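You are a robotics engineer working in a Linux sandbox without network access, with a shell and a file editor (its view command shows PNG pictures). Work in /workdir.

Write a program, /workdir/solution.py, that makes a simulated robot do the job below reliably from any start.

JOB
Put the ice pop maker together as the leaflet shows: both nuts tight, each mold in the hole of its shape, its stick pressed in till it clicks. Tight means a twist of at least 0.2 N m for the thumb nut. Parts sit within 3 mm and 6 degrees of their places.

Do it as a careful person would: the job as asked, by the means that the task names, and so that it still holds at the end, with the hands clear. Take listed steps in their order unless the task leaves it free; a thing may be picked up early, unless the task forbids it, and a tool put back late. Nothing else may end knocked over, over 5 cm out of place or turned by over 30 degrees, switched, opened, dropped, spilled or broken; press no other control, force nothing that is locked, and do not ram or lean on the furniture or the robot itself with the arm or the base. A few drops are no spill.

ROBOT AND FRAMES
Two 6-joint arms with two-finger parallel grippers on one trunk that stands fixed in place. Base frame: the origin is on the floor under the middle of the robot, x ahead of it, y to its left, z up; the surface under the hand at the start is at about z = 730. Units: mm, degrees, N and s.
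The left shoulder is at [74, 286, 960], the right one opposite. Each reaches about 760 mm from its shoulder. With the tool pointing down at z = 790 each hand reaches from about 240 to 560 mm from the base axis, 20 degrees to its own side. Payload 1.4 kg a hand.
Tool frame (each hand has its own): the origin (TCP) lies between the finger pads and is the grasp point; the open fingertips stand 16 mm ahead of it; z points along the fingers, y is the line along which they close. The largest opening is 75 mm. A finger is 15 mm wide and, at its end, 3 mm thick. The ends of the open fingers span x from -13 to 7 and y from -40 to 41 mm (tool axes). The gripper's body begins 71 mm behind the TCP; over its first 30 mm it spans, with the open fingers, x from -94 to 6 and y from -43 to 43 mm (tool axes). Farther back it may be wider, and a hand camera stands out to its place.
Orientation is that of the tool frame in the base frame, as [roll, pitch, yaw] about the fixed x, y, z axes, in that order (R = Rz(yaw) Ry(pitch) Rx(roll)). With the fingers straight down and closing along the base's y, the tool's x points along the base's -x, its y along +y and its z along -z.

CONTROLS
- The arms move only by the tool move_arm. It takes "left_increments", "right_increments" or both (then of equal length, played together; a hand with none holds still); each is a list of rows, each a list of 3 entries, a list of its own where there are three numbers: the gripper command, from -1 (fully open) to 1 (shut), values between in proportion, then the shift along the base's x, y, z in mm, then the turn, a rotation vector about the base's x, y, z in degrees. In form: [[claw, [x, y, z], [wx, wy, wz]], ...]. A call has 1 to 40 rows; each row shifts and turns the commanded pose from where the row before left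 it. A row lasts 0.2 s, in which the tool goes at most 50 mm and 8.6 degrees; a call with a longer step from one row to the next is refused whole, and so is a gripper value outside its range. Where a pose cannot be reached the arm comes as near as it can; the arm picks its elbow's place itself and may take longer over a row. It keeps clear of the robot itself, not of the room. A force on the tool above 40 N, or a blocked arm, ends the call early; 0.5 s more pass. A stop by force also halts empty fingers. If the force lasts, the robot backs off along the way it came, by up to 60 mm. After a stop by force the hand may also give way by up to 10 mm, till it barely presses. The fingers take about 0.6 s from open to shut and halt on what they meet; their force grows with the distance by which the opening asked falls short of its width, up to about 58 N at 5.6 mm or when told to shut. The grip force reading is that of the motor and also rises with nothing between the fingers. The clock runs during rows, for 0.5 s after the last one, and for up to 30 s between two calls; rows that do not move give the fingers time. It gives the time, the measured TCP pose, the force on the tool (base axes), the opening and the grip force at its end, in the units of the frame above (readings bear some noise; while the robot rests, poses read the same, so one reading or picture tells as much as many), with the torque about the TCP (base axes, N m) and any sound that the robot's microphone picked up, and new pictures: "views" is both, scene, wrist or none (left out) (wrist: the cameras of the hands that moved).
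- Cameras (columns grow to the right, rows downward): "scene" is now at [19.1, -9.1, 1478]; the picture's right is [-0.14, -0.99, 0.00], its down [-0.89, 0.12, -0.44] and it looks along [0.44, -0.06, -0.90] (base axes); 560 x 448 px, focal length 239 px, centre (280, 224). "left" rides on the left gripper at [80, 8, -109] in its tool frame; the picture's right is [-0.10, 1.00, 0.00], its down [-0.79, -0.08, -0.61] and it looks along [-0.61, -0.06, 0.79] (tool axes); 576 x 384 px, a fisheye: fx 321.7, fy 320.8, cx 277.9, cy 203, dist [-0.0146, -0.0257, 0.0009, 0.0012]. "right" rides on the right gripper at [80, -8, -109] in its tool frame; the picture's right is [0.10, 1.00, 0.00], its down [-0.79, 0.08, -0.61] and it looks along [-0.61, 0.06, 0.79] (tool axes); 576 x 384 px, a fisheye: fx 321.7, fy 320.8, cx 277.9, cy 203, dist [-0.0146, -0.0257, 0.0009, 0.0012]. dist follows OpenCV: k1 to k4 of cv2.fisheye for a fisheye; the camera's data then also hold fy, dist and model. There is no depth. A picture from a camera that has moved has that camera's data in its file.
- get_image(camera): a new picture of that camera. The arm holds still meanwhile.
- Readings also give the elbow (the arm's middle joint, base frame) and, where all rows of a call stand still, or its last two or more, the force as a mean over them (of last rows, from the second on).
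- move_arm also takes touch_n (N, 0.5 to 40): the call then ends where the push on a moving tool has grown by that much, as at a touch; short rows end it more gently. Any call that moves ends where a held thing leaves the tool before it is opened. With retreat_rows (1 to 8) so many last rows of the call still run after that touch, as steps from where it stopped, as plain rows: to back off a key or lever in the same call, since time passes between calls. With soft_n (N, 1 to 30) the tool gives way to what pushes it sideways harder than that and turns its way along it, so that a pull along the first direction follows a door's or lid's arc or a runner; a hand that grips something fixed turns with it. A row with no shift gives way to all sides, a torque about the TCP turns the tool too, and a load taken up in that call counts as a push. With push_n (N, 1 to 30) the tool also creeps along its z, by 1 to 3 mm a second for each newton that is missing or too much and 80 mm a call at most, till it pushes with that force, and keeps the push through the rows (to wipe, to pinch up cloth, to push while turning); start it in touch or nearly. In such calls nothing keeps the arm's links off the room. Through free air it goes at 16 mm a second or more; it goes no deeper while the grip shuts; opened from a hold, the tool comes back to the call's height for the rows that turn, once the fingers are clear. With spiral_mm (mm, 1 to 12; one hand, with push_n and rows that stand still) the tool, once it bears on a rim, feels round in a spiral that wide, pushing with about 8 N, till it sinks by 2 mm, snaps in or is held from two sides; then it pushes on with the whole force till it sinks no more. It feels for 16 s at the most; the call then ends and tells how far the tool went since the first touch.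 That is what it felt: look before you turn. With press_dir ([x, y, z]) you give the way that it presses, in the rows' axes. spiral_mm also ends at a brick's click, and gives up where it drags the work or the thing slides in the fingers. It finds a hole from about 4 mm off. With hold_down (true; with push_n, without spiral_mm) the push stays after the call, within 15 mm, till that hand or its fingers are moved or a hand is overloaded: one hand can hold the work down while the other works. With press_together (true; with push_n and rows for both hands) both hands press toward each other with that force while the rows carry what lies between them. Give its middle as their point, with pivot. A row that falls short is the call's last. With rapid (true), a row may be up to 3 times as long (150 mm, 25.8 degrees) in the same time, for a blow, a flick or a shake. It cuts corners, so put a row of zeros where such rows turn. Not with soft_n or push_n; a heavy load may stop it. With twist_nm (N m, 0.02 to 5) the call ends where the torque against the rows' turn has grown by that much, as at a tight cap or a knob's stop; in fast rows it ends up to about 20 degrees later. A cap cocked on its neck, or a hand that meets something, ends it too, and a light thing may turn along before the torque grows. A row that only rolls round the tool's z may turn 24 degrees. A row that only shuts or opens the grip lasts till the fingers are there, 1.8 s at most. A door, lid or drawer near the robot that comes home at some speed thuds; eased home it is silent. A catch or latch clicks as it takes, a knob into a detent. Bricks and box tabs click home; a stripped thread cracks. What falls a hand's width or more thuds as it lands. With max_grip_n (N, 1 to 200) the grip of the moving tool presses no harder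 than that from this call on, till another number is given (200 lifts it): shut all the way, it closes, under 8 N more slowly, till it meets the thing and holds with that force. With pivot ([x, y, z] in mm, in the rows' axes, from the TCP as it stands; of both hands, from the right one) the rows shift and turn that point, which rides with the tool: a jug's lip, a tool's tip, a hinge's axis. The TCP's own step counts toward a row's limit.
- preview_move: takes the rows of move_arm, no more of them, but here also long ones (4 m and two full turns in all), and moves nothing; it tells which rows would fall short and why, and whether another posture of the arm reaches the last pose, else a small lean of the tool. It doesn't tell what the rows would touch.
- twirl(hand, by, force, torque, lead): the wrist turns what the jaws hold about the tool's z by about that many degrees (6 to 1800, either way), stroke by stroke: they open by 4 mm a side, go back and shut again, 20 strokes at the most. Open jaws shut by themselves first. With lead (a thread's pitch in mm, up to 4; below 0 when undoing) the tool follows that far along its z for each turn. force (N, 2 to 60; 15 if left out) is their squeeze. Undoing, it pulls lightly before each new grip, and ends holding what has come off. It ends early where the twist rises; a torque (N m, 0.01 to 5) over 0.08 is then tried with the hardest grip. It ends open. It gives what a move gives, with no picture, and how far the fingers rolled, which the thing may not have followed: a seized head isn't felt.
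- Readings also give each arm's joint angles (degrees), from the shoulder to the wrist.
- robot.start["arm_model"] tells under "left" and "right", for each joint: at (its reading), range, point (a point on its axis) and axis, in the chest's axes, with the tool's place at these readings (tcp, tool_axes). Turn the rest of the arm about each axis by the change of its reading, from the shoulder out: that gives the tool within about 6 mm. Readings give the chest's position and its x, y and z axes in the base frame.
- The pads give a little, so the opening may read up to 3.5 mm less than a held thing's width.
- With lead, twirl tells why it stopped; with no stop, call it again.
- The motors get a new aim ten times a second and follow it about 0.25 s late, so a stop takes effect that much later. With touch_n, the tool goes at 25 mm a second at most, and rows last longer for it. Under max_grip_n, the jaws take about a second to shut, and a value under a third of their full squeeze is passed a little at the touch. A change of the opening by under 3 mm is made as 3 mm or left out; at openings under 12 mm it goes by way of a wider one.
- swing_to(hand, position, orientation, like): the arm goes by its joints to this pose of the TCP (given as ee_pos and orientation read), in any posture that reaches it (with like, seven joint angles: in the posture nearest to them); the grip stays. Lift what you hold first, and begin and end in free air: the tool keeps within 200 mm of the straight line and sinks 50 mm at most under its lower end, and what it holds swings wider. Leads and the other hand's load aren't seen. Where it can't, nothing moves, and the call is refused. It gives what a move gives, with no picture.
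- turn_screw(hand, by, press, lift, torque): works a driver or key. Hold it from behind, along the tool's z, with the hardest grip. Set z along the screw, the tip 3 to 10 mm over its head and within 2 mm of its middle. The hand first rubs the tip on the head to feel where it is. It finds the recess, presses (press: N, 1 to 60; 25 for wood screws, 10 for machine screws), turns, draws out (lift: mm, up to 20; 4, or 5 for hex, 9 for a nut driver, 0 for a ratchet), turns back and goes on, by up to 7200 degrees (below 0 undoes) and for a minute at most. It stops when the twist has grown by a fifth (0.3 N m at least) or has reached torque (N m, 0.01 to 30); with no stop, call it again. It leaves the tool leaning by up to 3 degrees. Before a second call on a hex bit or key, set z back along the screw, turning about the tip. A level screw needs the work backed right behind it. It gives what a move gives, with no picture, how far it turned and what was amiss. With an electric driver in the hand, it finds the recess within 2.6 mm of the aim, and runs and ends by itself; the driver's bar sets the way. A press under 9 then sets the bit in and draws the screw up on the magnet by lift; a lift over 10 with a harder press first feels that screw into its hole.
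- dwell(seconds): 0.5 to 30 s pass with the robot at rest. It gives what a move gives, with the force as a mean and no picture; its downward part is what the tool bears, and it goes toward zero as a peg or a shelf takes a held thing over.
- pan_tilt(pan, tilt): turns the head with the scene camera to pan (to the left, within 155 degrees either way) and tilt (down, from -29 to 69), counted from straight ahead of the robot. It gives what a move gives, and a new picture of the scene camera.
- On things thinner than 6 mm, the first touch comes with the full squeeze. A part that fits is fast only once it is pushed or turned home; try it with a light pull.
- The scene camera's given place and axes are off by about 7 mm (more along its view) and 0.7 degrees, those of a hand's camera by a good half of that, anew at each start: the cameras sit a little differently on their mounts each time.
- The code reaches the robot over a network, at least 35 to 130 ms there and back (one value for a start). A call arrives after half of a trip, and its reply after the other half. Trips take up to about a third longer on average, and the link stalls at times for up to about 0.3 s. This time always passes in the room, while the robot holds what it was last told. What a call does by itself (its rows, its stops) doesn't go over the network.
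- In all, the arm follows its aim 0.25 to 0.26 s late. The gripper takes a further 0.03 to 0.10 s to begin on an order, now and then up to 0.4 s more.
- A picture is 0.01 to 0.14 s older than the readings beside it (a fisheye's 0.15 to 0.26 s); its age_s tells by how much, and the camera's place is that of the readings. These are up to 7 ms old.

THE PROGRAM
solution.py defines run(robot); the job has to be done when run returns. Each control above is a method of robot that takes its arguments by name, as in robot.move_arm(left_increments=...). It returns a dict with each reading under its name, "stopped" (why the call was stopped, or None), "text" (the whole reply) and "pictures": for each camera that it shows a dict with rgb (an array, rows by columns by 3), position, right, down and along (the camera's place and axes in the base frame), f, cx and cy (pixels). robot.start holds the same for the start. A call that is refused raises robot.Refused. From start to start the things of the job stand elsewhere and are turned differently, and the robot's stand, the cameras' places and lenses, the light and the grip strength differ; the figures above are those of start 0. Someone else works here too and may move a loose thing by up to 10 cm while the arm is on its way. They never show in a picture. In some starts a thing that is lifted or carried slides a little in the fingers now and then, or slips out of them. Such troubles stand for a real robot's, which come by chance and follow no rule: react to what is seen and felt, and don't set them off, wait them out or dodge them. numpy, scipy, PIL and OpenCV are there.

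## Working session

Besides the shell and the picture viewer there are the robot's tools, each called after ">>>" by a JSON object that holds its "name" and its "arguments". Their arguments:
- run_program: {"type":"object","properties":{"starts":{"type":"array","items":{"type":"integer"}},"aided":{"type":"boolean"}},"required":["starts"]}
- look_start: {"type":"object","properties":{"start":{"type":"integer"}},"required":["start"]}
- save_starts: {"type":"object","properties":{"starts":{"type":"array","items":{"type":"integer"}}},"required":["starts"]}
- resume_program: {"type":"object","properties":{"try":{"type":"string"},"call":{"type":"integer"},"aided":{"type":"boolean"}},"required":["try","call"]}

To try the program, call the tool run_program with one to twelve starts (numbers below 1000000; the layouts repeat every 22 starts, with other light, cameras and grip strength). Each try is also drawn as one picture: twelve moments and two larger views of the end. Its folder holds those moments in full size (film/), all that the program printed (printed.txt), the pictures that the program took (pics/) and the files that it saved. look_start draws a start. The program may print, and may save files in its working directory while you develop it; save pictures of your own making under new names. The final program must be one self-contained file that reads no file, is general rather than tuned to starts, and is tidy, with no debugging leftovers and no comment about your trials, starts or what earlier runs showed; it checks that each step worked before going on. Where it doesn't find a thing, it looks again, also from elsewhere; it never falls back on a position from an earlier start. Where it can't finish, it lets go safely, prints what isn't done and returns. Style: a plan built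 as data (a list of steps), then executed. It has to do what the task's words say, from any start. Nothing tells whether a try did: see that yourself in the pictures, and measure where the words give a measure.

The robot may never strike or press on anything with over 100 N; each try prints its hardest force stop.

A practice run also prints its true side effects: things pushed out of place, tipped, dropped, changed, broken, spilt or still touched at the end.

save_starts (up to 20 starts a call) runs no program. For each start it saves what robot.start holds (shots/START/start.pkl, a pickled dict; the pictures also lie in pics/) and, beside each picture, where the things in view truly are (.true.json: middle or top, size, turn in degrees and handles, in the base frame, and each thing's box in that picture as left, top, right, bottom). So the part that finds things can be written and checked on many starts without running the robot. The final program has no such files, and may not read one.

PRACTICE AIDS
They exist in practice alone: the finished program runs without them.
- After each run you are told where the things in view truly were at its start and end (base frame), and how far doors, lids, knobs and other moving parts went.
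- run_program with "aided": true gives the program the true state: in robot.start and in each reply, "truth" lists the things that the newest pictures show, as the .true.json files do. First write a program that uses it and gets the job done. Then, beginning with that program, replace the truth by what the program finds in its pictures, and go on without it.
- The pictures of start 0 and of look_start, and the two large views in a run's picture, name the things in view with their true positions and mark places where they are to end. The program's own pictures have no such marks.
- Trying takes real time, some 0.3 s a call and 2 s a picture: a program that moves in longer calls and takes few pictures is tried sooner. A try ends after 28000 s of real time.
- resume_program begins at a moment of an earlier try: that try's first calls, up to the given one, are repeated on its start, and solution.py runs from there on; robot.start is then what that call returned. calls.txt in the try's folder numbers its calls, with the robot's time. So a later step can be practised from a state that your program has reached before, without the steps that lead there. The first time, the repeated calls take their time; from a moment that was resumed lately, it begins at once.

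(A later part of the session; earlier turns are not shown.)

```bash
cd /workdir && cat src/n_job.py src/o_run.py dev/xall.py dev/hooks.py
```

```text
# ------------------------------------------------------------------ the job

# Steps of one stage may be taken in any order; a stage begins when the one before it is done.
Step = collections.namedtuple("Step", "stage action kind where", defaults=["", ""])
PLAN = [
    Step(0, "survey"),
    Step(1, "draw_near", "base"),
    Step(2, "stand_up", "sticks"),
    *[Step(3, "place", "stand", where) for where in ("left", "right")],
    Step(4, "place", "plate", "top"),
    *[Step(5, "screw", "nut", where) for where in ("right", "left")],
    *[Step(6, "place", form + " mold", where) for where in ("far", "near") for form in FORMS],
    *[Step(7, "plug", form + " stick", where) for where in ("far", "near") for form in FORMS],
    Step(8, "inspect"),
]
ATTEMPTS, WITHIN_REACH = 7, 440.0


class Job(Fitter):
    """The actions of the plan, and its execution."""

    done = ()

    def pull_for(self, base):
        """The shift that brings the base's sockets to where a hand reaches down on them, and the one that needs it."""
        space = Space(self.world, "left", [base], alone=True)
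        space.floor -= 50
        farthest_pull = min(self.world.table[0, 0] + 70 - base.T[0, 3], 0)
        shifts = block(np.arange(0, farthest_pull - 1, -10), (0, -15, 15, 30, 45), (0,))
        sockets = apply(base.T, block((STUD_X, -STUD_X), (0,), (0,))) + shifts[:, None]
        beyond = np.min([norm((sockets - foot)[..., :2]) for foot in ARM_FOOT.values()], 0) - WITHIN_REACH
        beyond = np.maximum(beyond, sockets[..., 0] - WITHIN_REACH).clip(0)
        rooms = np.array([space.piece_room(base.shape, shifted(base.T, along([by], 20))).min() for by in shifts])
        costs = 4 * beyond.max(1) + norm(shifts * (0.5, 1, 0)) + 8 * (min(rooms[0], 20) - rooms).clip(0)
        best = costs.argmin() if costs[0] - costs.min() > 35 else 0
        return shifts[best], sockets[0, beyond[0].argmax()]

    def drag(self, base, socket, by):
        """Slides the base along the table by one of its sockets."""
        every, holds = grasps_of(base.kind), []
        poses = base.T @ every.poses
        stages = [poses, backed(poses, STAND_OFF), shifted(poses, by / 2), backed(shifted(poses, by), 50),
                  shifted(poses, by)]
        for hand in HANDS:
            costs = hardship(Space(self.world, hand, [base], alone=True), stages, every.widths + AJAR)
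            costs += every.costs + poses[:, 2, 2] + norm(poses[:, :3, 3] - socket) / 100
            costs += self.whim * CHANCE.random(len(costs))
            holds += [Hold(hand, every.poses[i], every.widths[i], costs[i]) for i in best_of(costs, poses, 1)]
        if not holds:
            raise Failure("no hand reaches the base")
        hold = min(holds, key=lambda hold: hold.cost)
        hand, arm = hold.hand, self.arms[hold.hand]
        self.pinch(base, hold)
        start = arm.T
        for pace in (6, 3):
            self.slide(hand, shifted(start, by), pace)
        base.T = twist(np.concatenate(gap(start, arm.T)) * LEVEL, start[:3, 3]) @ base.T
        self.world.loosen([base], np.array([2, 2, 0.1, 0.05, 0.05, 3]), about=arm.T[:3, 3])
        self.relax(hand)
        self.let_go(hand)
        self.look(hand)
        self.expect_no_surprise()

    def draw_near(self, kind, _):
        base = self.world.one(kind)
        for _ in range(3):
            by, socket = self.pull_for(base)
            if not by.any():
                break
            self.drag(base, socket, by)

    def stand_up(self, *_):
        """Stands those sticks in the rack that no hand could get at once the assembly is in the way."""
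        world = self.world
        for stick in [stick for stick in world.all("stick") if stick.arm or stick.T[2, 2] < 0.9]:
            if not stick.arm:
                gone = [body for body in world.bodies if body.kind in COUNTS]
                assembly = world.add("assembly", world.one("base").T, np.zeros(6))
                planner = Planner(world, stick, without=gone)
                exits = list(planner.exits())
                later = exits and min([hold.cost for hold in planner.first_holds(exits)] + [np.inf]) < 9
                world.remove(assembly)
                if later:
                    continue
            for seat in rack_seats(world):
                if Planner(world, stick).leg(seat):
                    self.set_in(stick, seat, self.fetch([stick], seat)[1])
                    break

    def occupant(self, kind, where):
        """The part that is in a place, if there is one."""
        bodies = self.world.all(kind)
        if all(body.home != where for body in bodies):
            with contextlib.suppress(Failure):
                seat = seat_of(self.world, kind, where)
                for body in [body for body in bodies if not body.home and not body.arm and sits(body, seat)][:1]:
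                    body.home = where
        return next((body for body in bodies if body.home == where), None)

    def spares(self, kind):
        bodies = [body for body in self.world.all(kind) if not body.home]
        if not bodies:
            raise Failure(f"no {kind} is found")
        return bodies

    def place(self, kind, where):
        if kind.split()[0] in FORMS and not any(arm.load for arm in self.arms.values()):
            self.straighten()
        seat, body = seat_of(self.world, kind, where), self.occupant(kind, where)
        if not body:
            body, T = self.fetch(self.spares(kind), seat)
            self.set_in(body, seat, T)
            body.home = where
        return body, seat

    def screw(self, kind, where):
        seat, nut = seat_of(self.world, kind, where), self.occupant(kind, where)
        if nut:
            hand = max(HANDS, key=lambda hand: len(sweep(self.world, hand, seat.parent)))
        else:
            nut, _ = self.fetch(self.spares(kind), seat)
            hand = nut.arm.hand
            self.start_nut(nut, seat)
            nut.home = where
        self.screw_down(nut, seat, hand)

    def plug(self, kind, where):
        self.press_home(*self.place(kind, where))

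    def inspect(self, *_):
        """Looks the assembly over from both sides, and makes sure that every part is still in its place."""
        world = self.world
        world.shake()
        points = apply(world.one("plate").T, block(np.linspace(-120, 120, 7), (-43, 43), (25,)))
        for hand in HANDS:
            self.scan(hand, points, 2, flattest=70)
        self.expect_no_surprise()
        self.straighten()
        for body in world.built():
            if body.kind.split()[0] in FORMS and not sits(body, seat_of(world, body.kind, body.home), 1.5):
                body.home = None
                raise Failure(f"a {body.kind} has come out of its place")
        for hand in HANDS:
            self.park(hand)

    def recover(self, keep):
        """Gets the hands clear, puts down what they hold unless it is to be kept, and looks round."""
        for _ in range(4):
            try:
                for hand in HANDS:
                    self.withdraw(hand)
                for body in [arm.load for arm in self.arms.values() if arm.load]:
                    if body.doubted or not keep:
                        self.lay_aside(body)
                self.review()
                return
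            except Failure as failure:
                print("While recovering:", failure)

    def attempt(self, step, count):
        """Tries a step; tells whether it worked."""
        self.whim = 0.5 * count
        try:
            getattr(self, step.action)(step.kind, step.where)
            return True
        except Failure as failure:
            print(f"{describe(step)}, attempt {count + 1}: {failure}")
            self.recover(keep=count % 3 < 2 and count + 1 < ATTEMPTS)
            return False

    def execute(self, plan):
        """Takes the steps stage by stage, a failed one again after the others; gives those that are not done."""
        counts, step = collections.Counter(), None
        while True:
            self.done = [each for each in self.done if not each.where or self.occupant(each.kind, each.where)]
            left = [each for each in plan if each not in self.done]
            ready = [each for each in left if each.stage == left[0].stage and counts[each] < ATTEMPTS]
            if not ready:
                return left
            if step not in ready or not any(arm.load for arm in self.arms.values()):
                step = min(ready, key=lambda each: counts[each] // 2)
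            if self.attempt(step, counts[step]):
                self.done.append(step)
            counts[step] += 1

    def finish(self):
        self.recover(keep=False)
        for hand in HANDS:
            with contextlib.suppress(Failure):
                self.park(hand)


def describe(step):
    return " ".join(word for word in (step.action.replace("_", " "), step.where, step.kind) if word)
def run(robot):
    job = Job(robot)
    left = job.execute(PLAN)
    if left:
        job.finish()
        print("Not done:", "; ".join(describe(step) for step in left))
    else:
        print("The ice pop maker is assembled.")
@guarded
def run(robot):
    carry_on(Job(_Robot(robot)))
# ---- development hooks (not part of the final program)
import pickle as _pickle, time as _time, io as _io, os as _os, traceback as _tb
np.set_printoptions(precision=2,suppress=True,linewidth=170)
_NAMED={**{'S:'+k:v for k,v in SHAPES.items()}}
class _P(_pickle.Pickler):
    def persistent_id(s,o):
        if isinstance(o,type) and globals().get(o.__name__) is o and o.__module__==World.__module__: return 'C:'+o.__name__
        if isinstance(o,Shape): return [k for k,v in _NAMED.items() if v is o][0]
        if isinstance(o,_Robot): return 'R'
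    def reducer_override(s,o):
        t=type(o)
        if globals().get(t.__name__) is t and t.__module__==World.__module__ and not isinstance(o,(Shape,tuple)):
            return object.__new__,(t,),o.__dict__
        return NotImplemented
class _U(_pickle.Unpickler):
    def persistent_load(s,k): return None if k=='R' else globals()[k[2:]] if k[0]=='C' else _NAMED[k]
def _dump(o,f):
    d=o.__dict__.get('done') if isinstance(o,Job) else None
    if d: o.done=[PLAN.index(x) for x in d]
    _P(open(f,'wb')).dump(o)
    if d: o.done=d
def _load(f):
    o=_U(open(f,'rb')).load()
    if isinstance(o,Job): o.done=[PLAN[i] for i in o.done]
    return o
class _Robot:
    def __init__(s,r,n=0):
        s.r=r;s.start=r.start;s.Refused=r.Refused;s.n=n;s.f=open('log.pkl','wb');s.put('start',{},r.start);s.t=0
    def put(s,name,k,o):
        o=dict(o);o['pictures']={c:dict(p,rgb=cv2.imencode('.png',p['rgb'])[1]) for c,p in (o.get('pictures') or {}).items()}
        _pickle.dump((s.n,name,k,o),s.f);s.f.flush()
    def __getattr__(s,name):
        def f(**k):
            o=getattr(s.r,name)(**k);s.n+=1;s.put(name,k,o);s.t=o.get('time',s.t)
            if o.get('stopped'): print(f'  [{s.n}] stopped:',o['stopped'])
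            if o.get('heard'): print(f'  [{s.n}] heard:',o['heard'],[o.get(h+'_wrist_force') for h in HANDS if h+'_increments' in k])
            for key in o:
                if 'out of reach' in key: print(f'  [{s.n}]',key,o[key])
            return o
        return f
def brief(b): return f'{b.kind} {b.centre.round(1)} z{b.T[:3,2].round(2)} x{b.T[:3,0].round(2)} sup {b.support:.2f}/{b.evidence:.0f}'
def overlay(w,c,sc=1.5,crop=None):
    im=cv2.resize(c.rgb[...,::-1].clip(0,255).astype(np.uint8),None,fx=sc,fy=sc,interpolation=cv2.INTER_CUBIC)
    for b in w.bodies:
        e=Edges(c,b.shape,b.T,[(o.shape,o.T) for o in w.bodies if o is not b])
        for u,k in zip((c.pixels(apply(b.T,b.shape.points[e.index]))+.5)*sc-.5,e.by_colour): cv2.circle(im,tuple((u*16).astype(int).tolist()),14,(255,0,255) if k else (0,0,0),-1,cv2.LINE_AA,4)
    if crop is not None: im=im[int(crop[1]*sc):int(crop[3]*sc),int(crop[0]*sc):int(crop[2]*sc)]
    return im[::-1,::-1].copy() if c.name!='scene' else im
_look=Rig.look
def _look2(self,hand):
    _os.makedirs('w',exist_ok=True)
    pic=self.snap(hand);_dump((self.world,{}),f'w/{self.robot.n}_before.pkl')
    self.snap=lambda h:pic
    try: r=_look(self,hand)
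    finally: del self.snap
    _dump(self.world,f'w/{self.robot.n}.pkl')
    low=[f'{b.kind} {b.support:.2f}/{b.evidence:.0f}{"?" if b.doubted else ""}' for b in self.world.bodies if b.doubted or b.support<.35 and b.evidence>(25 if b.kind in PARTS else 150)]
    if low: print(f'  [{self.robot.n}] low',low)
    return r
Rig.look=_look2
def _tilt(T): return round(math.degrees(math.acos(np.clip(-T[2,2],-1,1))))
def _trace(cls,name,before=None,after=None):
    f=getattr(cls,name)
    def g(s,*a,**k):
        if before: print(f'  [{s.robot.n}] {name}',before(s,*a,**k))
        r=f(s,*a,**k)
        if after: print(f'  [{s.robot.n}] {name} ->',after(s,r,*a,**k))
        return r
    setattr(cls,name,g)
def _hold(b,h): return f'{b.kind} at {b.centre.round()} {h.hand} w{h.width:.0f} z{apply(h.T,PAD)[2]:.0f} t{_tilt(b.T@h.T)} c{h.cost:.1f}{" askew" if h.askew else ""} exit {h.exit and np.round(h.exit[-1])}'
_trace(Job,'pinch',lambda s,b,h:_hold(b,h),lambda s,r,b,h:f'opening {s.arms[h.hand].opening}')
_trace(Job,'take',None,lambda s,r,b,h:f'sup {b.support:.2f}/{b.evidence:.0f} off plan {np.concatenate(gap(invert(h.T),b.grip)).round(1)}')
_trace(Job,'hand_over',lambda s,b,l:apply(l.T,b.shape.centre).round(),lambda s,r,b,l:f'sup {b.support:.2f}/{b.evidence:.0f} off plan {np.concatenate(gap(invert(l.next.T),b.grip)).round(1)}')
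_trace(Job,'put_down',lambda s,b,T:f'{b.kind} {T[:3,3].round()} {T[:3,2].round(1)}',lambda s,r,b,T:brief(b))
_trace(Job,'insert',lambda s,b,seat,T:f't{_tilt(seat.parent.T@T@invert(b.grip))}',lambda s,r,b,seat,T:np.round(misfit(b,seat),1))
_trace(Job,'set_in',None,lambda s,r,b,seat,T:f'{np.round(misfit(b,seat),1)} sup {b.support:.2f}/{b.evidence:.0f}')
_trace(Job,'wiggle',lambda s,h,r:s.reply[h+'_wrist_force'])
_trace(Job,'find_again',lambda s,b:brief(b))
_trace(Job,'adopt',None,lambda s,r,*a:brief(r)+(f' bore {r.bore:.1f}' if r.kind=='nut' else ''))
_trace(Job,'drag',lambda s,b,k,by:by,lambda s,r,b,*a:brief(b))
_trace(Job,'pressing',None,lambda s,r,b,si,f:f'{r[0]} t{_tilt(b.T@r[1])} w{r[2]}')
_trace(Job,'press_home',None,lambda s,r,b,seat:f'{np.round(misfit(b,seat),1)}')
_trace(Job,'tighten',lambda s,h,st,p:f'sweep {len(p)}',lambda s,r,*a:r)
_attempt=Job.attempt
def _attempt2(s,step,count):
    checkpoint(s,f'{describe(step)} #{count}');r=_attempt(s,step,count)
    if not r: s.fails=s.__dict__.get('fails',0)+1
    if s.__dict__.get('fails',0)>MAXFAILS: raise RuntimeError('too many failures')
    return r
Job.attempt=_attempt2
MAXFAILS=14
def carry_on(job,stop=99):
    left=job.execute([s for s in PLAN if s.stage<=stop])
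    if left: job.finish()
    checkpoint(job,'end');say('left',[describe(s) for s in left][:3],'fails',job.__dict__.get('fails',0),'t',job.robot.t)
def checkpoint(job,tag=''):
    _os.makedirs('w',exist_ok=True);_dump(job,f'w/job{job.robot.n}.pkl');print(f'== [{job.robot.n}] t={job.robot.t} cpu={_time.process_time():.0f} {tag}')
def resumed(robot,folder,n):
    job=_load(f'/workdir/runs/{folder}/w/job{n}.pkl');job.robot=_Robot(robot,n);return job
def rep(job,h,tag=''):
    o=job.reply;a=job.arms[h];s,r=gap(a.reading,job.aims[h])
    print(f'[{job.robot.n}]',tag,h,'T',a.T[:3,3],'lag',s,r,'F',o[h+'_wrist_force'],o[h+'_torque'],'w',o[h+'_gripper_width'],o[h+'_grip_force'])
import sys as _sys
def quiet():
    _sys.stdout=open('out.txt','w',buffering=1)
def say(*a): print(*a);print(*a,file=_sys.__stdout__ if False else _OUT)
_OUT=_sys.stdout
def guarded(f):
    def run(robot):
        global _OUT
        _OUT=_sys.stdout;quiet()
        try: f(robot)
        except Exception: print(_tb.format_exc());say(_tb.format_exc()[-200:])
        finally: _sys.stdout=_OUT
    return run
```

```bash
cd /workdir && cat src/a_geom.py src/f_space.py src/g_rig.py
```

```text
"""Assembles the ice pop maker: stands, plate, nuts, molds and sticks, in the leaflet's order.

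Every picture refines one estimate of the arms' errors and of the parts' poses, by fitting models
of the parts to their edges. Grasps and paths are chosen against that estimate.
Units are mm, degrees and N; a pose is a 4 x 4 matrix.
"""
import collections
import contextlib
import copy
import functools
import itertools
import math

import cv2
import numpy as np
from scipy.spatial import ConvexHull
from scipy.spatial.distance import cdist
from scipy.spatial.transform import Rotation

# ------------------------------------------------------------------ poses and arm kinematics

RAD = math.pi / 180
X, Y, Z = np.eye(3)
DOWN = np.diag([-1.0, 1.0, -1.0])
HANDS = ("left", "right")
SIDE = {"left": -1, "right": 1}
OTHER = {"left": "right", "right": "left"}
ARM_FOOT = {hand: np.array([60.0, -300.0 * side, 960.0]) for hand, side in SIDE.items()}
JOINT_RANGE = np.array([[-148, 173], [-30, 118], [2, 160], [-88, 88], [2, 178], [-118, 118]], float)
UPPER_ARM, FOREARM, WRIST = 264.0, np.array([245.0, 0.0, 60.0]), 74.0
WRIST_TO_TCP = np.array([44.0, 0.0, 166.3])
FULL_OPEN = 75.0


def norm(v):
    return np.sqrt(np.einsum("...i,...i", v, v))


def unit(v):
    return v / np.maximum(norm(v), 1e-12)[..., None]


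def skew(v):
    return np.array([[0.0, -v[2], v[1]], [v[2], 0.0, -v[0]], [-v[1], v[0], 0.0]])


def turn(rotation_vector):
    return cv2.Rodrigues(np.asarray(rotation_vector, float) * RAD)[0]


def turn_of(R):
    return Rotation.from_matrix(R).as_rotvec(degrees=True)


def rot(axis, degrees):
    """Turns about a unit axis, for one angle or an array of them."""
    a, K = np.asarray(degrees, float)[..., None, None] * RAD, skew(axis)
    return np.eye(3) + np.sin(a) * K + (1 - np.cos(a)) * (K @ K)


def pose(R=np.eye(3), at=(0, 0, 0)):
    T = np.zeros(np.broadcast_shapes(np.shape(R)[:-2], np.shape(at)[:-1]) + (4, 4))
    T[..., :3, :3], T[..., :3, 3], T[..., 3, 3] = R, at, 1
    return T


def invert(T):
    R = np.swapaxes(T[..., :3, :3], -1, -2)
    return pose(R, -(R @ T[..., :3, 3:])[..., 0])


def apply(T, points):
    """Points (3, or n x 3) as moved by a pose, or by each of an array of poses."""
    points = np.asarray(points, float)
    if points.ndim == 1:
        return T[..., :3, :3] @ points + T[..., :3, 3]
    return points @ np.swapaxes(T[..., :3, :3], -1, -2) + T[..., None, :3, 3]


def shifted(T, by):
    return pose(T[..., :3, :3], T[..., :3, 3] + by)


def twist(change, about=np.zeros(3)):
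    """The pose that shifts by change[:3] and turns by change[3:] about a point."""
    R = turn(change[3:])
    return pose(R, change[:3] + about - R @ about)


def carried(change_about, about):
    """The matrix that restates a small shift and turn about one point as one about another."""
    return np.block([[np.eye(3), skew(change_about - about) * RAD], [np.zeros((3, 3)), np.eye(3)]])


def in_axes(R):
    return np.kron(np.eye(2), R)


def gap(A, B):
    """The shift and the turn that lead from pose A to pose B."""
    return B[:3, 3] - A[:3, 3], turn_of(B[:3, :3] @ A[:3, :3].T)


def between(A, B, mm, degrees):
    """Poses along the straight way from A to B, B included, at most mm and degrees apart."""
    shift, rotation = gap(A, B)
    n = max(1, math.ceil(max(norm(shift) / mm, norm(rotation) / degrees)))
    return [pose(turn(rotation * i / n) @ A[:3, :3], A[:3, 3] + shift * i / n) for i in range(1, n + 1)]


def angle(a, b):
    return math.degrees(math.acos(np.clip(unit(a) @ unit(b), -1, 1)))


def azimuth(v):
    return math.degrees(math.atan2(v[1], v[0]))


def links(hand, q):
    """At joint angles q (... x 6): the tool's pose, a point on each joint's axis, and the axes."""
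    side = SIDE[hand]
    swing, lift, elbow, bend, lean, roll = np.moveaxis(q, -1, 0)
    R1 = rot(Z, side * swing)
    R4 = R1 @ rot(Y, lift + elbow + bend - 180)
    tool = R4 @ rot(X, -side * (lean - 90)) @ rot(Z, -side * roll) @ DOWN
    steps = [ARM_FOOT[hand] + 0 * R1[..., 0], 20 * R1[..., 0], UPPER_ARM * (R1 @ rot(Y, lift))[..., 2],
             R1 @ rot(Y, lift + elbow - 90) @ FOREARM, -WRIST * R4[..., 2], 0 * R1[..., 0]]
    points = np.cumsum(np.stack(steps, -2), -2)
    axes = np.stack([side * R1[..., 2], *[R1[..., 1]] * 3, -side * R4[..., 0], side * tool[..., 2]], -2)
    return pose(tool, points[..., 5, :] + tool @ WRIST_TO_TCP), points, axes


def joints(hand, T):
    """Joint angles for tool poses (... x 4 x 4), and the degrees left to the nearest limit."""
    side, R = SIDE[hand], T[..., :3, :3]
    wrist = T[..., :3, 3] - R @ WRIST_TO_TCP - ARM_FOOT[hand]
    swing = np.arctan2(wrist[..., 1], wrist[..., 0])
    c, s = np.cos(swing)[..., None], np.sin(swing)[..., None]
    M = R @ DOWN
    out, across, up = c * M[..., 0, :] + s * M[..., 1, :], c * M[..., 1, :] - s * M[..., 0, :], M[..., 2, :]
    pitch = np.arctan2(out[..., 2], up[..., 2])
    lean = np.arcsin(np.clip(-across[..., 2], -1, 1))
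    roll = np.arctan2(across[..., 0], across[..., 1])
    reach = np.hypot(wrist[..., 0], wrist[..., 1]) + WRIST * np.sin(pitch) - 20
    rise = wrist[..., 2] + WRIST * np.cos(pitch)
    fore = norm(FOREARM)
    cosine = (reach ** 2 + rise ** 2 - UPPER_ARM ** 2 - fore ** 2) / (2 * UPPER_ARM * fore)
    bend = np.arccos(np.clip(cosine, -1, 1))
    lift = np.arctan2(reach, rise) - np.arctan2(fore * np.sin(bend), UPPER_ARM + fore * np.cos(bend))
    elbow = bend + math.atan2(FOREARM[2], FOREARM[0])
    q = np.stack([side * swing, lift, elbow, (pitch - lift - elbow) % (2 * math.pi) - math.pi,
                  math.pi / 2 - side * lean, -side * roll], -1) / RAD
    room = np.minimum(q - JOINT_RANGE[:, 0], JOINT_RANGE[:, 1] - q).min(-1)
    return q, np.minimum(room, np.where(cosine < 1, bend / RAD - 14, -14 - 100 * (cosine - 1)))
# ------------------------------------------------------------------ room to move

ROOMY = 30.0


def distances(shape, points, within):
    """The least distance from a shape for each row of points."""
    return shape.distance(points.reshape(-1, 3), within).reshape(len(points), -1).min(1)


def separation(a, b, relative):
    """The distance of shape a, at each of its poses in b's frame, from shape b; ROOMY at most."""
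    return np.minimum(distances(b, apply(relative, a.probes), ROOMY),
                      distances(a, apply(invert(relative), b.probes), ROOMY))


def hand_pieces(opening):
    """The pieces of a hand: shape, pose in the tool's frame, and the extra room that each is given."""
    fingers = [(FINGERS[side], pose(at=np.multiply.outer(opening, Y) * side / 2), 0) for side in (1, -1)]
    return fingers + [(PALM, np.eye(4), 3), (CAMERA, np.eye(4), 3)]


def hand_room(poses, openings, things):
    """The room between a hand at each of some poses and some shapes, each with its pose."""
    return np.min([separation(piece, shape, invert(T) @ poses @ local) - extra
                   for piece, local, extra in hand_pieces(openings) for shape, T in things], 0)


class Space:
    """What stands in the way of one arm. The other arm counts unless it is to make way."""

    def __init__(self, world, hand, without=(), alone=False):
        self.arm, self.balls, self.floor = world.arms[hand], np.zeros((0, 3)), world.floor
        self.things = [(MAST, np.eye(4))] + [
            (body.shape, body.T) for body in world.bodies
            if body not in without and body.arm is not self.arm and not (alone and body.arm)]
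        if not alone:
            other = world.arms[OTHER[hand]]
            self.add_arm(other, other.T, other.opening)

    def add_arm(self, arm, T, opening):
        self.things += [(shape, T @ local) for shape, local, _ in hand_pieces(opening)]
        self.balls = arm.balls(arm.solve(T)[0])
        return self

    def near(self, centres, radius):
        """The things that balls of that radius may come near, each with the indices of those balls."""
        for shape, T in self.things:
            local = (centres - T[:3, 3]) @ T[:3, :3]
            which = np.flatnonzero(norm(local - local.clip(shape.low, shape.high)) < radius + ROOMY)
            if len(which):
                yield shape, T, which, local[which]

    def piece_room(self, piece, poses):
        """The room that a shape has at each of some poses."""
        room = np.minimum((poses[:, 2, :3] @ piece.probes.T).min(1) + poses[:, 2, 3] - self.floor, ROOMY)
        for shape, T, which, _ in self.near(apply(poses, piece.centre), piece.radius):
            room[which] = np.minimum(room[which], separation(piece, shape, invert(T) @ poses[which]))
        return room

    def room(self, poses, opening=None, load=None):
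        """The room that the arm has with its tool at each of some poses. load is a shape and its grip."""
        arm, poses = self.arm, np.asarray(poses)
        pieces = hand_pieces(arm.opening if opening is None else opening) + ([(*load, 0)] if load else [])
        balls = arm.balls(arm.solve(poses)[0])
        others = np.concatenate([balls[:, :UPPER_BALLS], np.tile(self.balls, (len(poses), 1, 1))], 1)
        room = np.full(len(poses), ROOMY)
        for piece, local, extra in pieces:
            own = poses @ local
            to_arms = distances(piece, apply(invert(own), others), ARM_BALL + ROOMY) - ARM_BALL
            room = np.minimum(room, np.minimum(self.piece_room(piece, own) - extra, to_arms))
        moving = balls[:, 4:]
        centres, ball_room = moving.reshape(-1, 3), moving[..., 2].ravel() - self.floor
        for shape, _, which, local in self.near(centres, ARM_BALL):
            ball_room[which] = np.minimum(ball_room[which], shape.distance(local, ARM_BALL + ROOMY))
        if len(self.balls):
            ball_room = np.minimum(ball_room, cdist(centres, self.balls).min(1) - ARM_BALL)
        return np.minimum(room, ball_room.reshape(len(poses), -1).min(1) - ARM_BALL)

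    def way(self, corners, load, wanted):
        """Whether the arm is free on straight lines between joint angles; near the ends it needs less room."""
        q = np.vstack([corners[:1]] + [np.linspace(a, b, 2 + int(strides(self.arm.hand, a, b) * 2.5))[1:]
                                       for a, b in zip(corners, corners[1:])])
        poses = self.arm.nearly(q)
        room = self.room(poses, load=load)
        gone = np.r_[0, np.cumsum(norm(np.diff(poses[:, :3, 3], axis=0)))]
        needed = np.minimum(np.minimum(room[0] - 1.5 + 0.1 * gone, room[-1] - 1.5 + 0.1 * (gone[-1] - gone)), wanted)
        return (room >= needed).all()

    def route(self, T, wanted=20):
        """Joint angles through which the tool gets to T without touching anything, or None."""
        arm = self.arm
        load = arm.load and (arm.load.shape, arm.load.grip)
        goal = arm.solve(T)[0]
        if self.way(np.array([arm.q, goal]), load, wanted):
            return [arm.q, goal]
        count, routes = 150, []
        ends = np.array([arm.T, T])
        rise = CHANCE.uniform(0, 1, (count, 1)) * np.maximum(1030 - ends[:, 2, 3], 90)
        back = CHANCE.uniform(0, 1, (count, 2, 1)) ** 2 * 120 * ends[:, :3, 2]
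        vias, slack = arm.solve(pose(ends[:, :3, :3], ends[:, :3, 3] + rise[..., None] * Z - back))
        for k, (first, second) in enumerate(vias):
            if slack[k].min() > 0:
                routes.append([arm.q, first, second, goal])
            middle = (arm.q + goal) / 2 + CHANCE.normal(size=6) * (25, 25, 25, 30, 25, 15) * CHANCE.uniform(0.2, 1.2)
            if arm.solve(arm.nearly(middle))[1] > 3 and (abs(arm.solve(arm.nearly(middle))[0] - middle) < 1).all():
                routes += [[arm.q, middle, goal]] + [[arm.q, first, middle, second, goal]] * int(slack[k].min() > 0)
        routes.sort(key=lambda route: sum(strides(arm.hand, a, b) for a, b in zip(route, route[1:])))
        inner = np.vstack([route[1:-1] for route in routes])
        rooms = np.split(self.room(arm.nearly(inner), load=load), np.cumsum([len(route) - 2 for route in routes]))
        for route, room in zip(routes, rooms):
            if room.min() >= wanted and self.way(np.array(route), load, wanted):
                return route
        return self.route(T, wanted / 2) if wanted > 6 else None


def strides(hand, a, b):
    """How many rows of a call the way between two sets of joint angles takes at an easy pace."""
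    poses = links(hand, np.linspace(a, b, 5))[0]
    cosines = ((poses[1:, :3, :3] * poses[:-1, :3, :3]).sum((1, 2)) - 1) / 2
    return max(norm(np.diff(poses[:, :3, 3], axis=0)).max() / 9, np.arccos(cosines.clip(-1, 1)).max() / RAD / 1.8)
# ------------------------------------------------------------------ moving and looking

LENS = np.array([80.0, 0, -109])
SIGHT = rot(Y, -20) @ Z
PARKED = np.array([-58.0, -8, 92, 82, 90, 0])
SLIP = np.array([1.2, 0.2, 1.2, 0.6, 2.5, 0.6])
# By so many degrees a joint comes to rest short of its aim, while so much of its former lag is lost.
FRICTION, FADING = np.array([0.17, 0.35, 0.27, 0.24, 0.2, 0.16]), np.array([0.4, 0.5, 0.55, 0.2, 0.1, 0.1])
PAD, FINGERTIP = np.array([-1.0, 0, 9]), np.array([0.6, 0, 15.5])


class Failure(Exception):
    """Something did not work out; the step that it belongs to is begun again."""


def in_sight(world, T, points, without=()):
    """Which points the camera of a hand at pose T would show."""
    x, y, z = (apply(invert(T), points) - LENS).T
    seen = (z > 0) & (-x > 0.1 * z) & (-x < 0.62 * z) & (abs(y) < 0.8 * z)
    eye = apply(T, LENS)
    for body in world.bodies:
        i = np.flatnonzero(seen & (body not in without))
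        seen[i] = depth_of(body.shape, body.T, eye, unit(points[i] - eye)) > norm(points[i] - eye) - 3
    return seen


class Rig:
    """The robot, with the estimate that its readings and pictures feed."""

    def __init__(self, robot):
        self.robot, self.reply = robot, robot.start
        self.world = World(robot.start)
        self.arms = self.world.arms
        self.aims = {hand: arm.reading for hand, arm in self.arms.items()}
        self.openings = {hand: FULL_OPEN for hand in HANDS}
        self.looks, self.snaps = {hand: 0 for hand in HANDS}, 0

    def call(self, name, **options):
        try:
            self.reply = getattr(self.robot, name)(**options)
        except self.robot.Refused as refusal:
            raise Failure(f"a call was refused: {refusal}") from None
        self.world.read(self.reply)
        self.snaps += any(sound in str(self.reply.get("heard")) for sound in ("snap", "click"))
        return self.reply

    def check_loads(self):
        """Fails if the fingers that held a thing have shut on nothing."""
        for arm in self.arms.values():
            body = arm.load
            if body and arm.opening < min(arm.span / 2, 4):
                self.world.put(body, shifted(body.T, (TABLE + 20 - body.centre[2]) * Z), np.ones(6))
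                body.doubted = True
                raise Failure(f"the {body.kind} has slipped out of the {arm.hand} hand")

    def row(self, hand, A, B):
        shift, rotation = gap(A, B)
        return [float(np.clip(1 - 2 * self.openings[hand] / FULL_OPEN, -1, 1)), shift.tolist(), rotation.tolist()]

    def play(self, hand, aims, **options):
        """Aims a hand's motors at some poses in turn; tells whether they went through all of them."""
        for first in range(0, len(aims), 40):
            part = aims[first:first + 40]
            rows = [self.row(hand, A, B) for A, B in zip([self.aims[hand]] + part, part)]
            reply = self.call("move_arm", **{hand + "_increments": rows}, **options)
            through = not reply["stopped"] and not any("out of reach" in key for key in reply)
            self.aims[hand] = part[-1] if through else self.arms[hand].reading
            self.check_loads()
            if not through:
                return False
        return True

    def aim_for(self, hand, T):
        """Where to aim the motors for the tool to go from where it is to the true pose T."""
        arm = self.arms[hand]
        goal, lag = joints(hand, arm.reading_for(T))[0], joints(hand, self.aims[hand])[0] - arm.q
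        moving = 1 - np.exp(-abs(goal - arm.q) / 0.3)
        return links(hand, goal + lag + moving * (FRICTION * np.sign(goal - arm.q) - FADING * lag))[0]

    def strain(self, hand):
        """How far below the tool its motors are aimed."""
        return self.arms[hand].reading[2, 3] - self.aims[hand][2, 3]

    def steer(self, hand, corners, mm, degrees, rest=1, **options):
        """Aims the motors along straight lines through some poses, by so much a row at most."""
        corners = [self.aims[hand], *corners]
        aims = [T for A, B in zip(corners, corners[1:]) for T in between(A, B, mm, degrees)]
        return self.play(hand, aims + aims[-1:] * rest, **options)

    def follow(self, hand, poses, degrees, **options):
        """Moves the tool through true poses that lie close together."""
        return self.steer(hand, [self.aim_for(hand, T) for T in poses], 20, degrees, **options)

    def slide(self, hand, T, pace=12, rest=1):
        """Moves the tool straight to T, by at most pace mm a row."""
        return self.steer(hand, [self.aim_for(hand, T)], pace, min(pace / 2, 6), rest)

    def settle(self, hand, T, mm=0.5, degrees=0.4, tries=4):
        """Takes out what the soft joints have left of the way to T."""
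        for _ in range(tries):
            shift, rotation = gap(self.arms[hand].T, T)
            if norm(shift) < mm and norm(rotation) < degrees:
                break
            self.slide(hand, T)

    def relax(self, hand):
        """Aims the motors at where the tool is, so that it presses on nothing."""
        self.steer(hand, [self.arms[hand].reading], 12, 6, 0)

    def travel(self, hand, T, alone=True):
        """Takes the tool to T by a free way, as a rule after the other arm has made room."""
        arm = self.arms[hand]
        if alone:
            self.park(OTHER[hand])
        route = Space(self.world, hand).route(T) if arm.solve(T)[1] > 0 else None
        if route is None:
            raise Failure(f"the {hand} hand finds no free way")
        route[0], route[-1] = (joints(hand, each)[0] for each in (self.aims[hand], arm.reading_for(T)))
        aims = []
        for a, b in zip(route, route[1:]):
            count = strides(hand, a, b) + 2
            times = np.linspace(0, 1, 200)
            speeds = np.cumsum(np.minimum(np.minimum(times, 1 - times) * count / 2, 1) + 0.01)
            shares = np.interp(np.linspace(0, 1, math.ceil(count) + 1), times, speeds - speeds[0])[1:]
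            aims += list(links(hand, a + (b - a) * (shares / shares[-1])[:, None])[0])
        if not self.steer(hand, aims, 49, 8.5, 0):
            raise Failure(f"the {hand} arm was stopped on its way: {self.reply['stopped']}")

    def park(self, hand):
        arm = self.arms[hand]
        if abs(arm.q - PARKED).max() > 5:
            self.travel(hand, arm.nearly(PARKED), alone=False)

    def open_to(self, hand, opening, **options):
        self.openings[hand] = min(opening, FULL_OPEN)
        self.play(hand, [self.aims[hand]] * 2, **options)

    def snap(self, hand):
        """A picture of a hand's camera, once the arm is at rest."""
        self.play(hand, [self.aims[hand]], views="wrist")
        return self.world.picture(hand, self.reply["pictures"][hand])

    def look(self, hand):
        """Takes a picture and refines the estimate by it."""
        world, arm, pictures = self.world, self.arms[hand], [self.snap(hand)]
        self.looks[hand] += 1
        if arm.load:
            world.loosen([arm.load], SLIP, arm.T[:3, :3], apply(arm.T, PAD))
        world.fit(pictures, with_fingers=self.looks[hand] < 5)
        if arm.load and arm.load.support < 0.5:
            world.loosen([arm.load], 4 * SLIP, arm.T[:3, :3], apply(arm.T, PAD))
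            world.fit(pictures, [arm.load])
        world.watch(pictures)
        return pictures

    def overview(self):
        """A picture of the head camera with both arms out of its way."""
        for hand in HANDS:
            self.park(hand)
        return self.world.picture("scene", self.call("pan_tilt", pan=0, tilt=60)["pictures"]["scene"])

    def viewpoints(self, hand, targets, near, flattest, count=140):
        """Free poses, at random, from which a hand's camera looks at one of the targets."""
        arm, tries = self.arms[hand], 40 * count
        R = rot(Z, CHANCE.uniform(0, 360, tries)) @ rot(Y, CHANCE.uniform(0, 90, tries))
        R = R @ rot(Z, CHANCE.uniform(0, 360, tries)) @ DOWN
        sight, targets = R @ SIGHT, targets[CHANCE.integers(len(targets), size=tries)]
        poses = pose(R, targets - sight * CHANCE.uniform(near, 380, (tries, 1)) - R @ LENS)
        slope = np.arccos(-sight[:, 2]) / RAD
        poses = poses[(arm.solve(poses)[1] > 6) & (slope < flattest)][:3 * count]
        if len(poses):
            load = arm.load and (arm.load.shape, arm.load.grip)
            poses = poses[Space(self.world, hand).room(poses, load=load) > 24]
        return poses[:count]

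    def scan(self, hand, points, most, earlier=(), near=220, flattest=60):
        """Takes pictures until each of the points was seen from several sides, or so many are taken."""
        arm, pictures = self.arms[hand], []
        self.park(OTHER[hand])
        poses = self.viewpoints(hand, points, near, flattest)
        if not len(poses):
            return pictures
        to_eyes = apply(poses, LENS)[:, None] - points
        worth = np.array([in_sight(self.world, T, points) for T in poses]) * np.minimum(290 / norm(to_eyes), 1) ** 2

        def discount(T):
            to_eye = apply(T, LENS) - points
            apart = np.arccos((unit(to_eyes) * unit(to_eye)).sum(-1).clip(-1, 1)) / RAD
            worth[:] *= 1 - in_sight(self.world, T, points) * (norm(to_eye) < 420) * (1 - 0.5 * ramp(apart, 10, 45))

        for picture in earlier:
            if picture.name in HANDS:
                discount(picture.tool)
        while len(pictures) < most and worth.sum(1).max() > 0.02 * len(points):
            best = (worth.sum(1) / (1 + 0.002 * abs(arm.solve(poses)[0] - arm.q).max(1))).argmax()
            self.travel(hand, poses[best])
            pictures += self.look(hand)
            discount(poses[best])
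        return pictures
```

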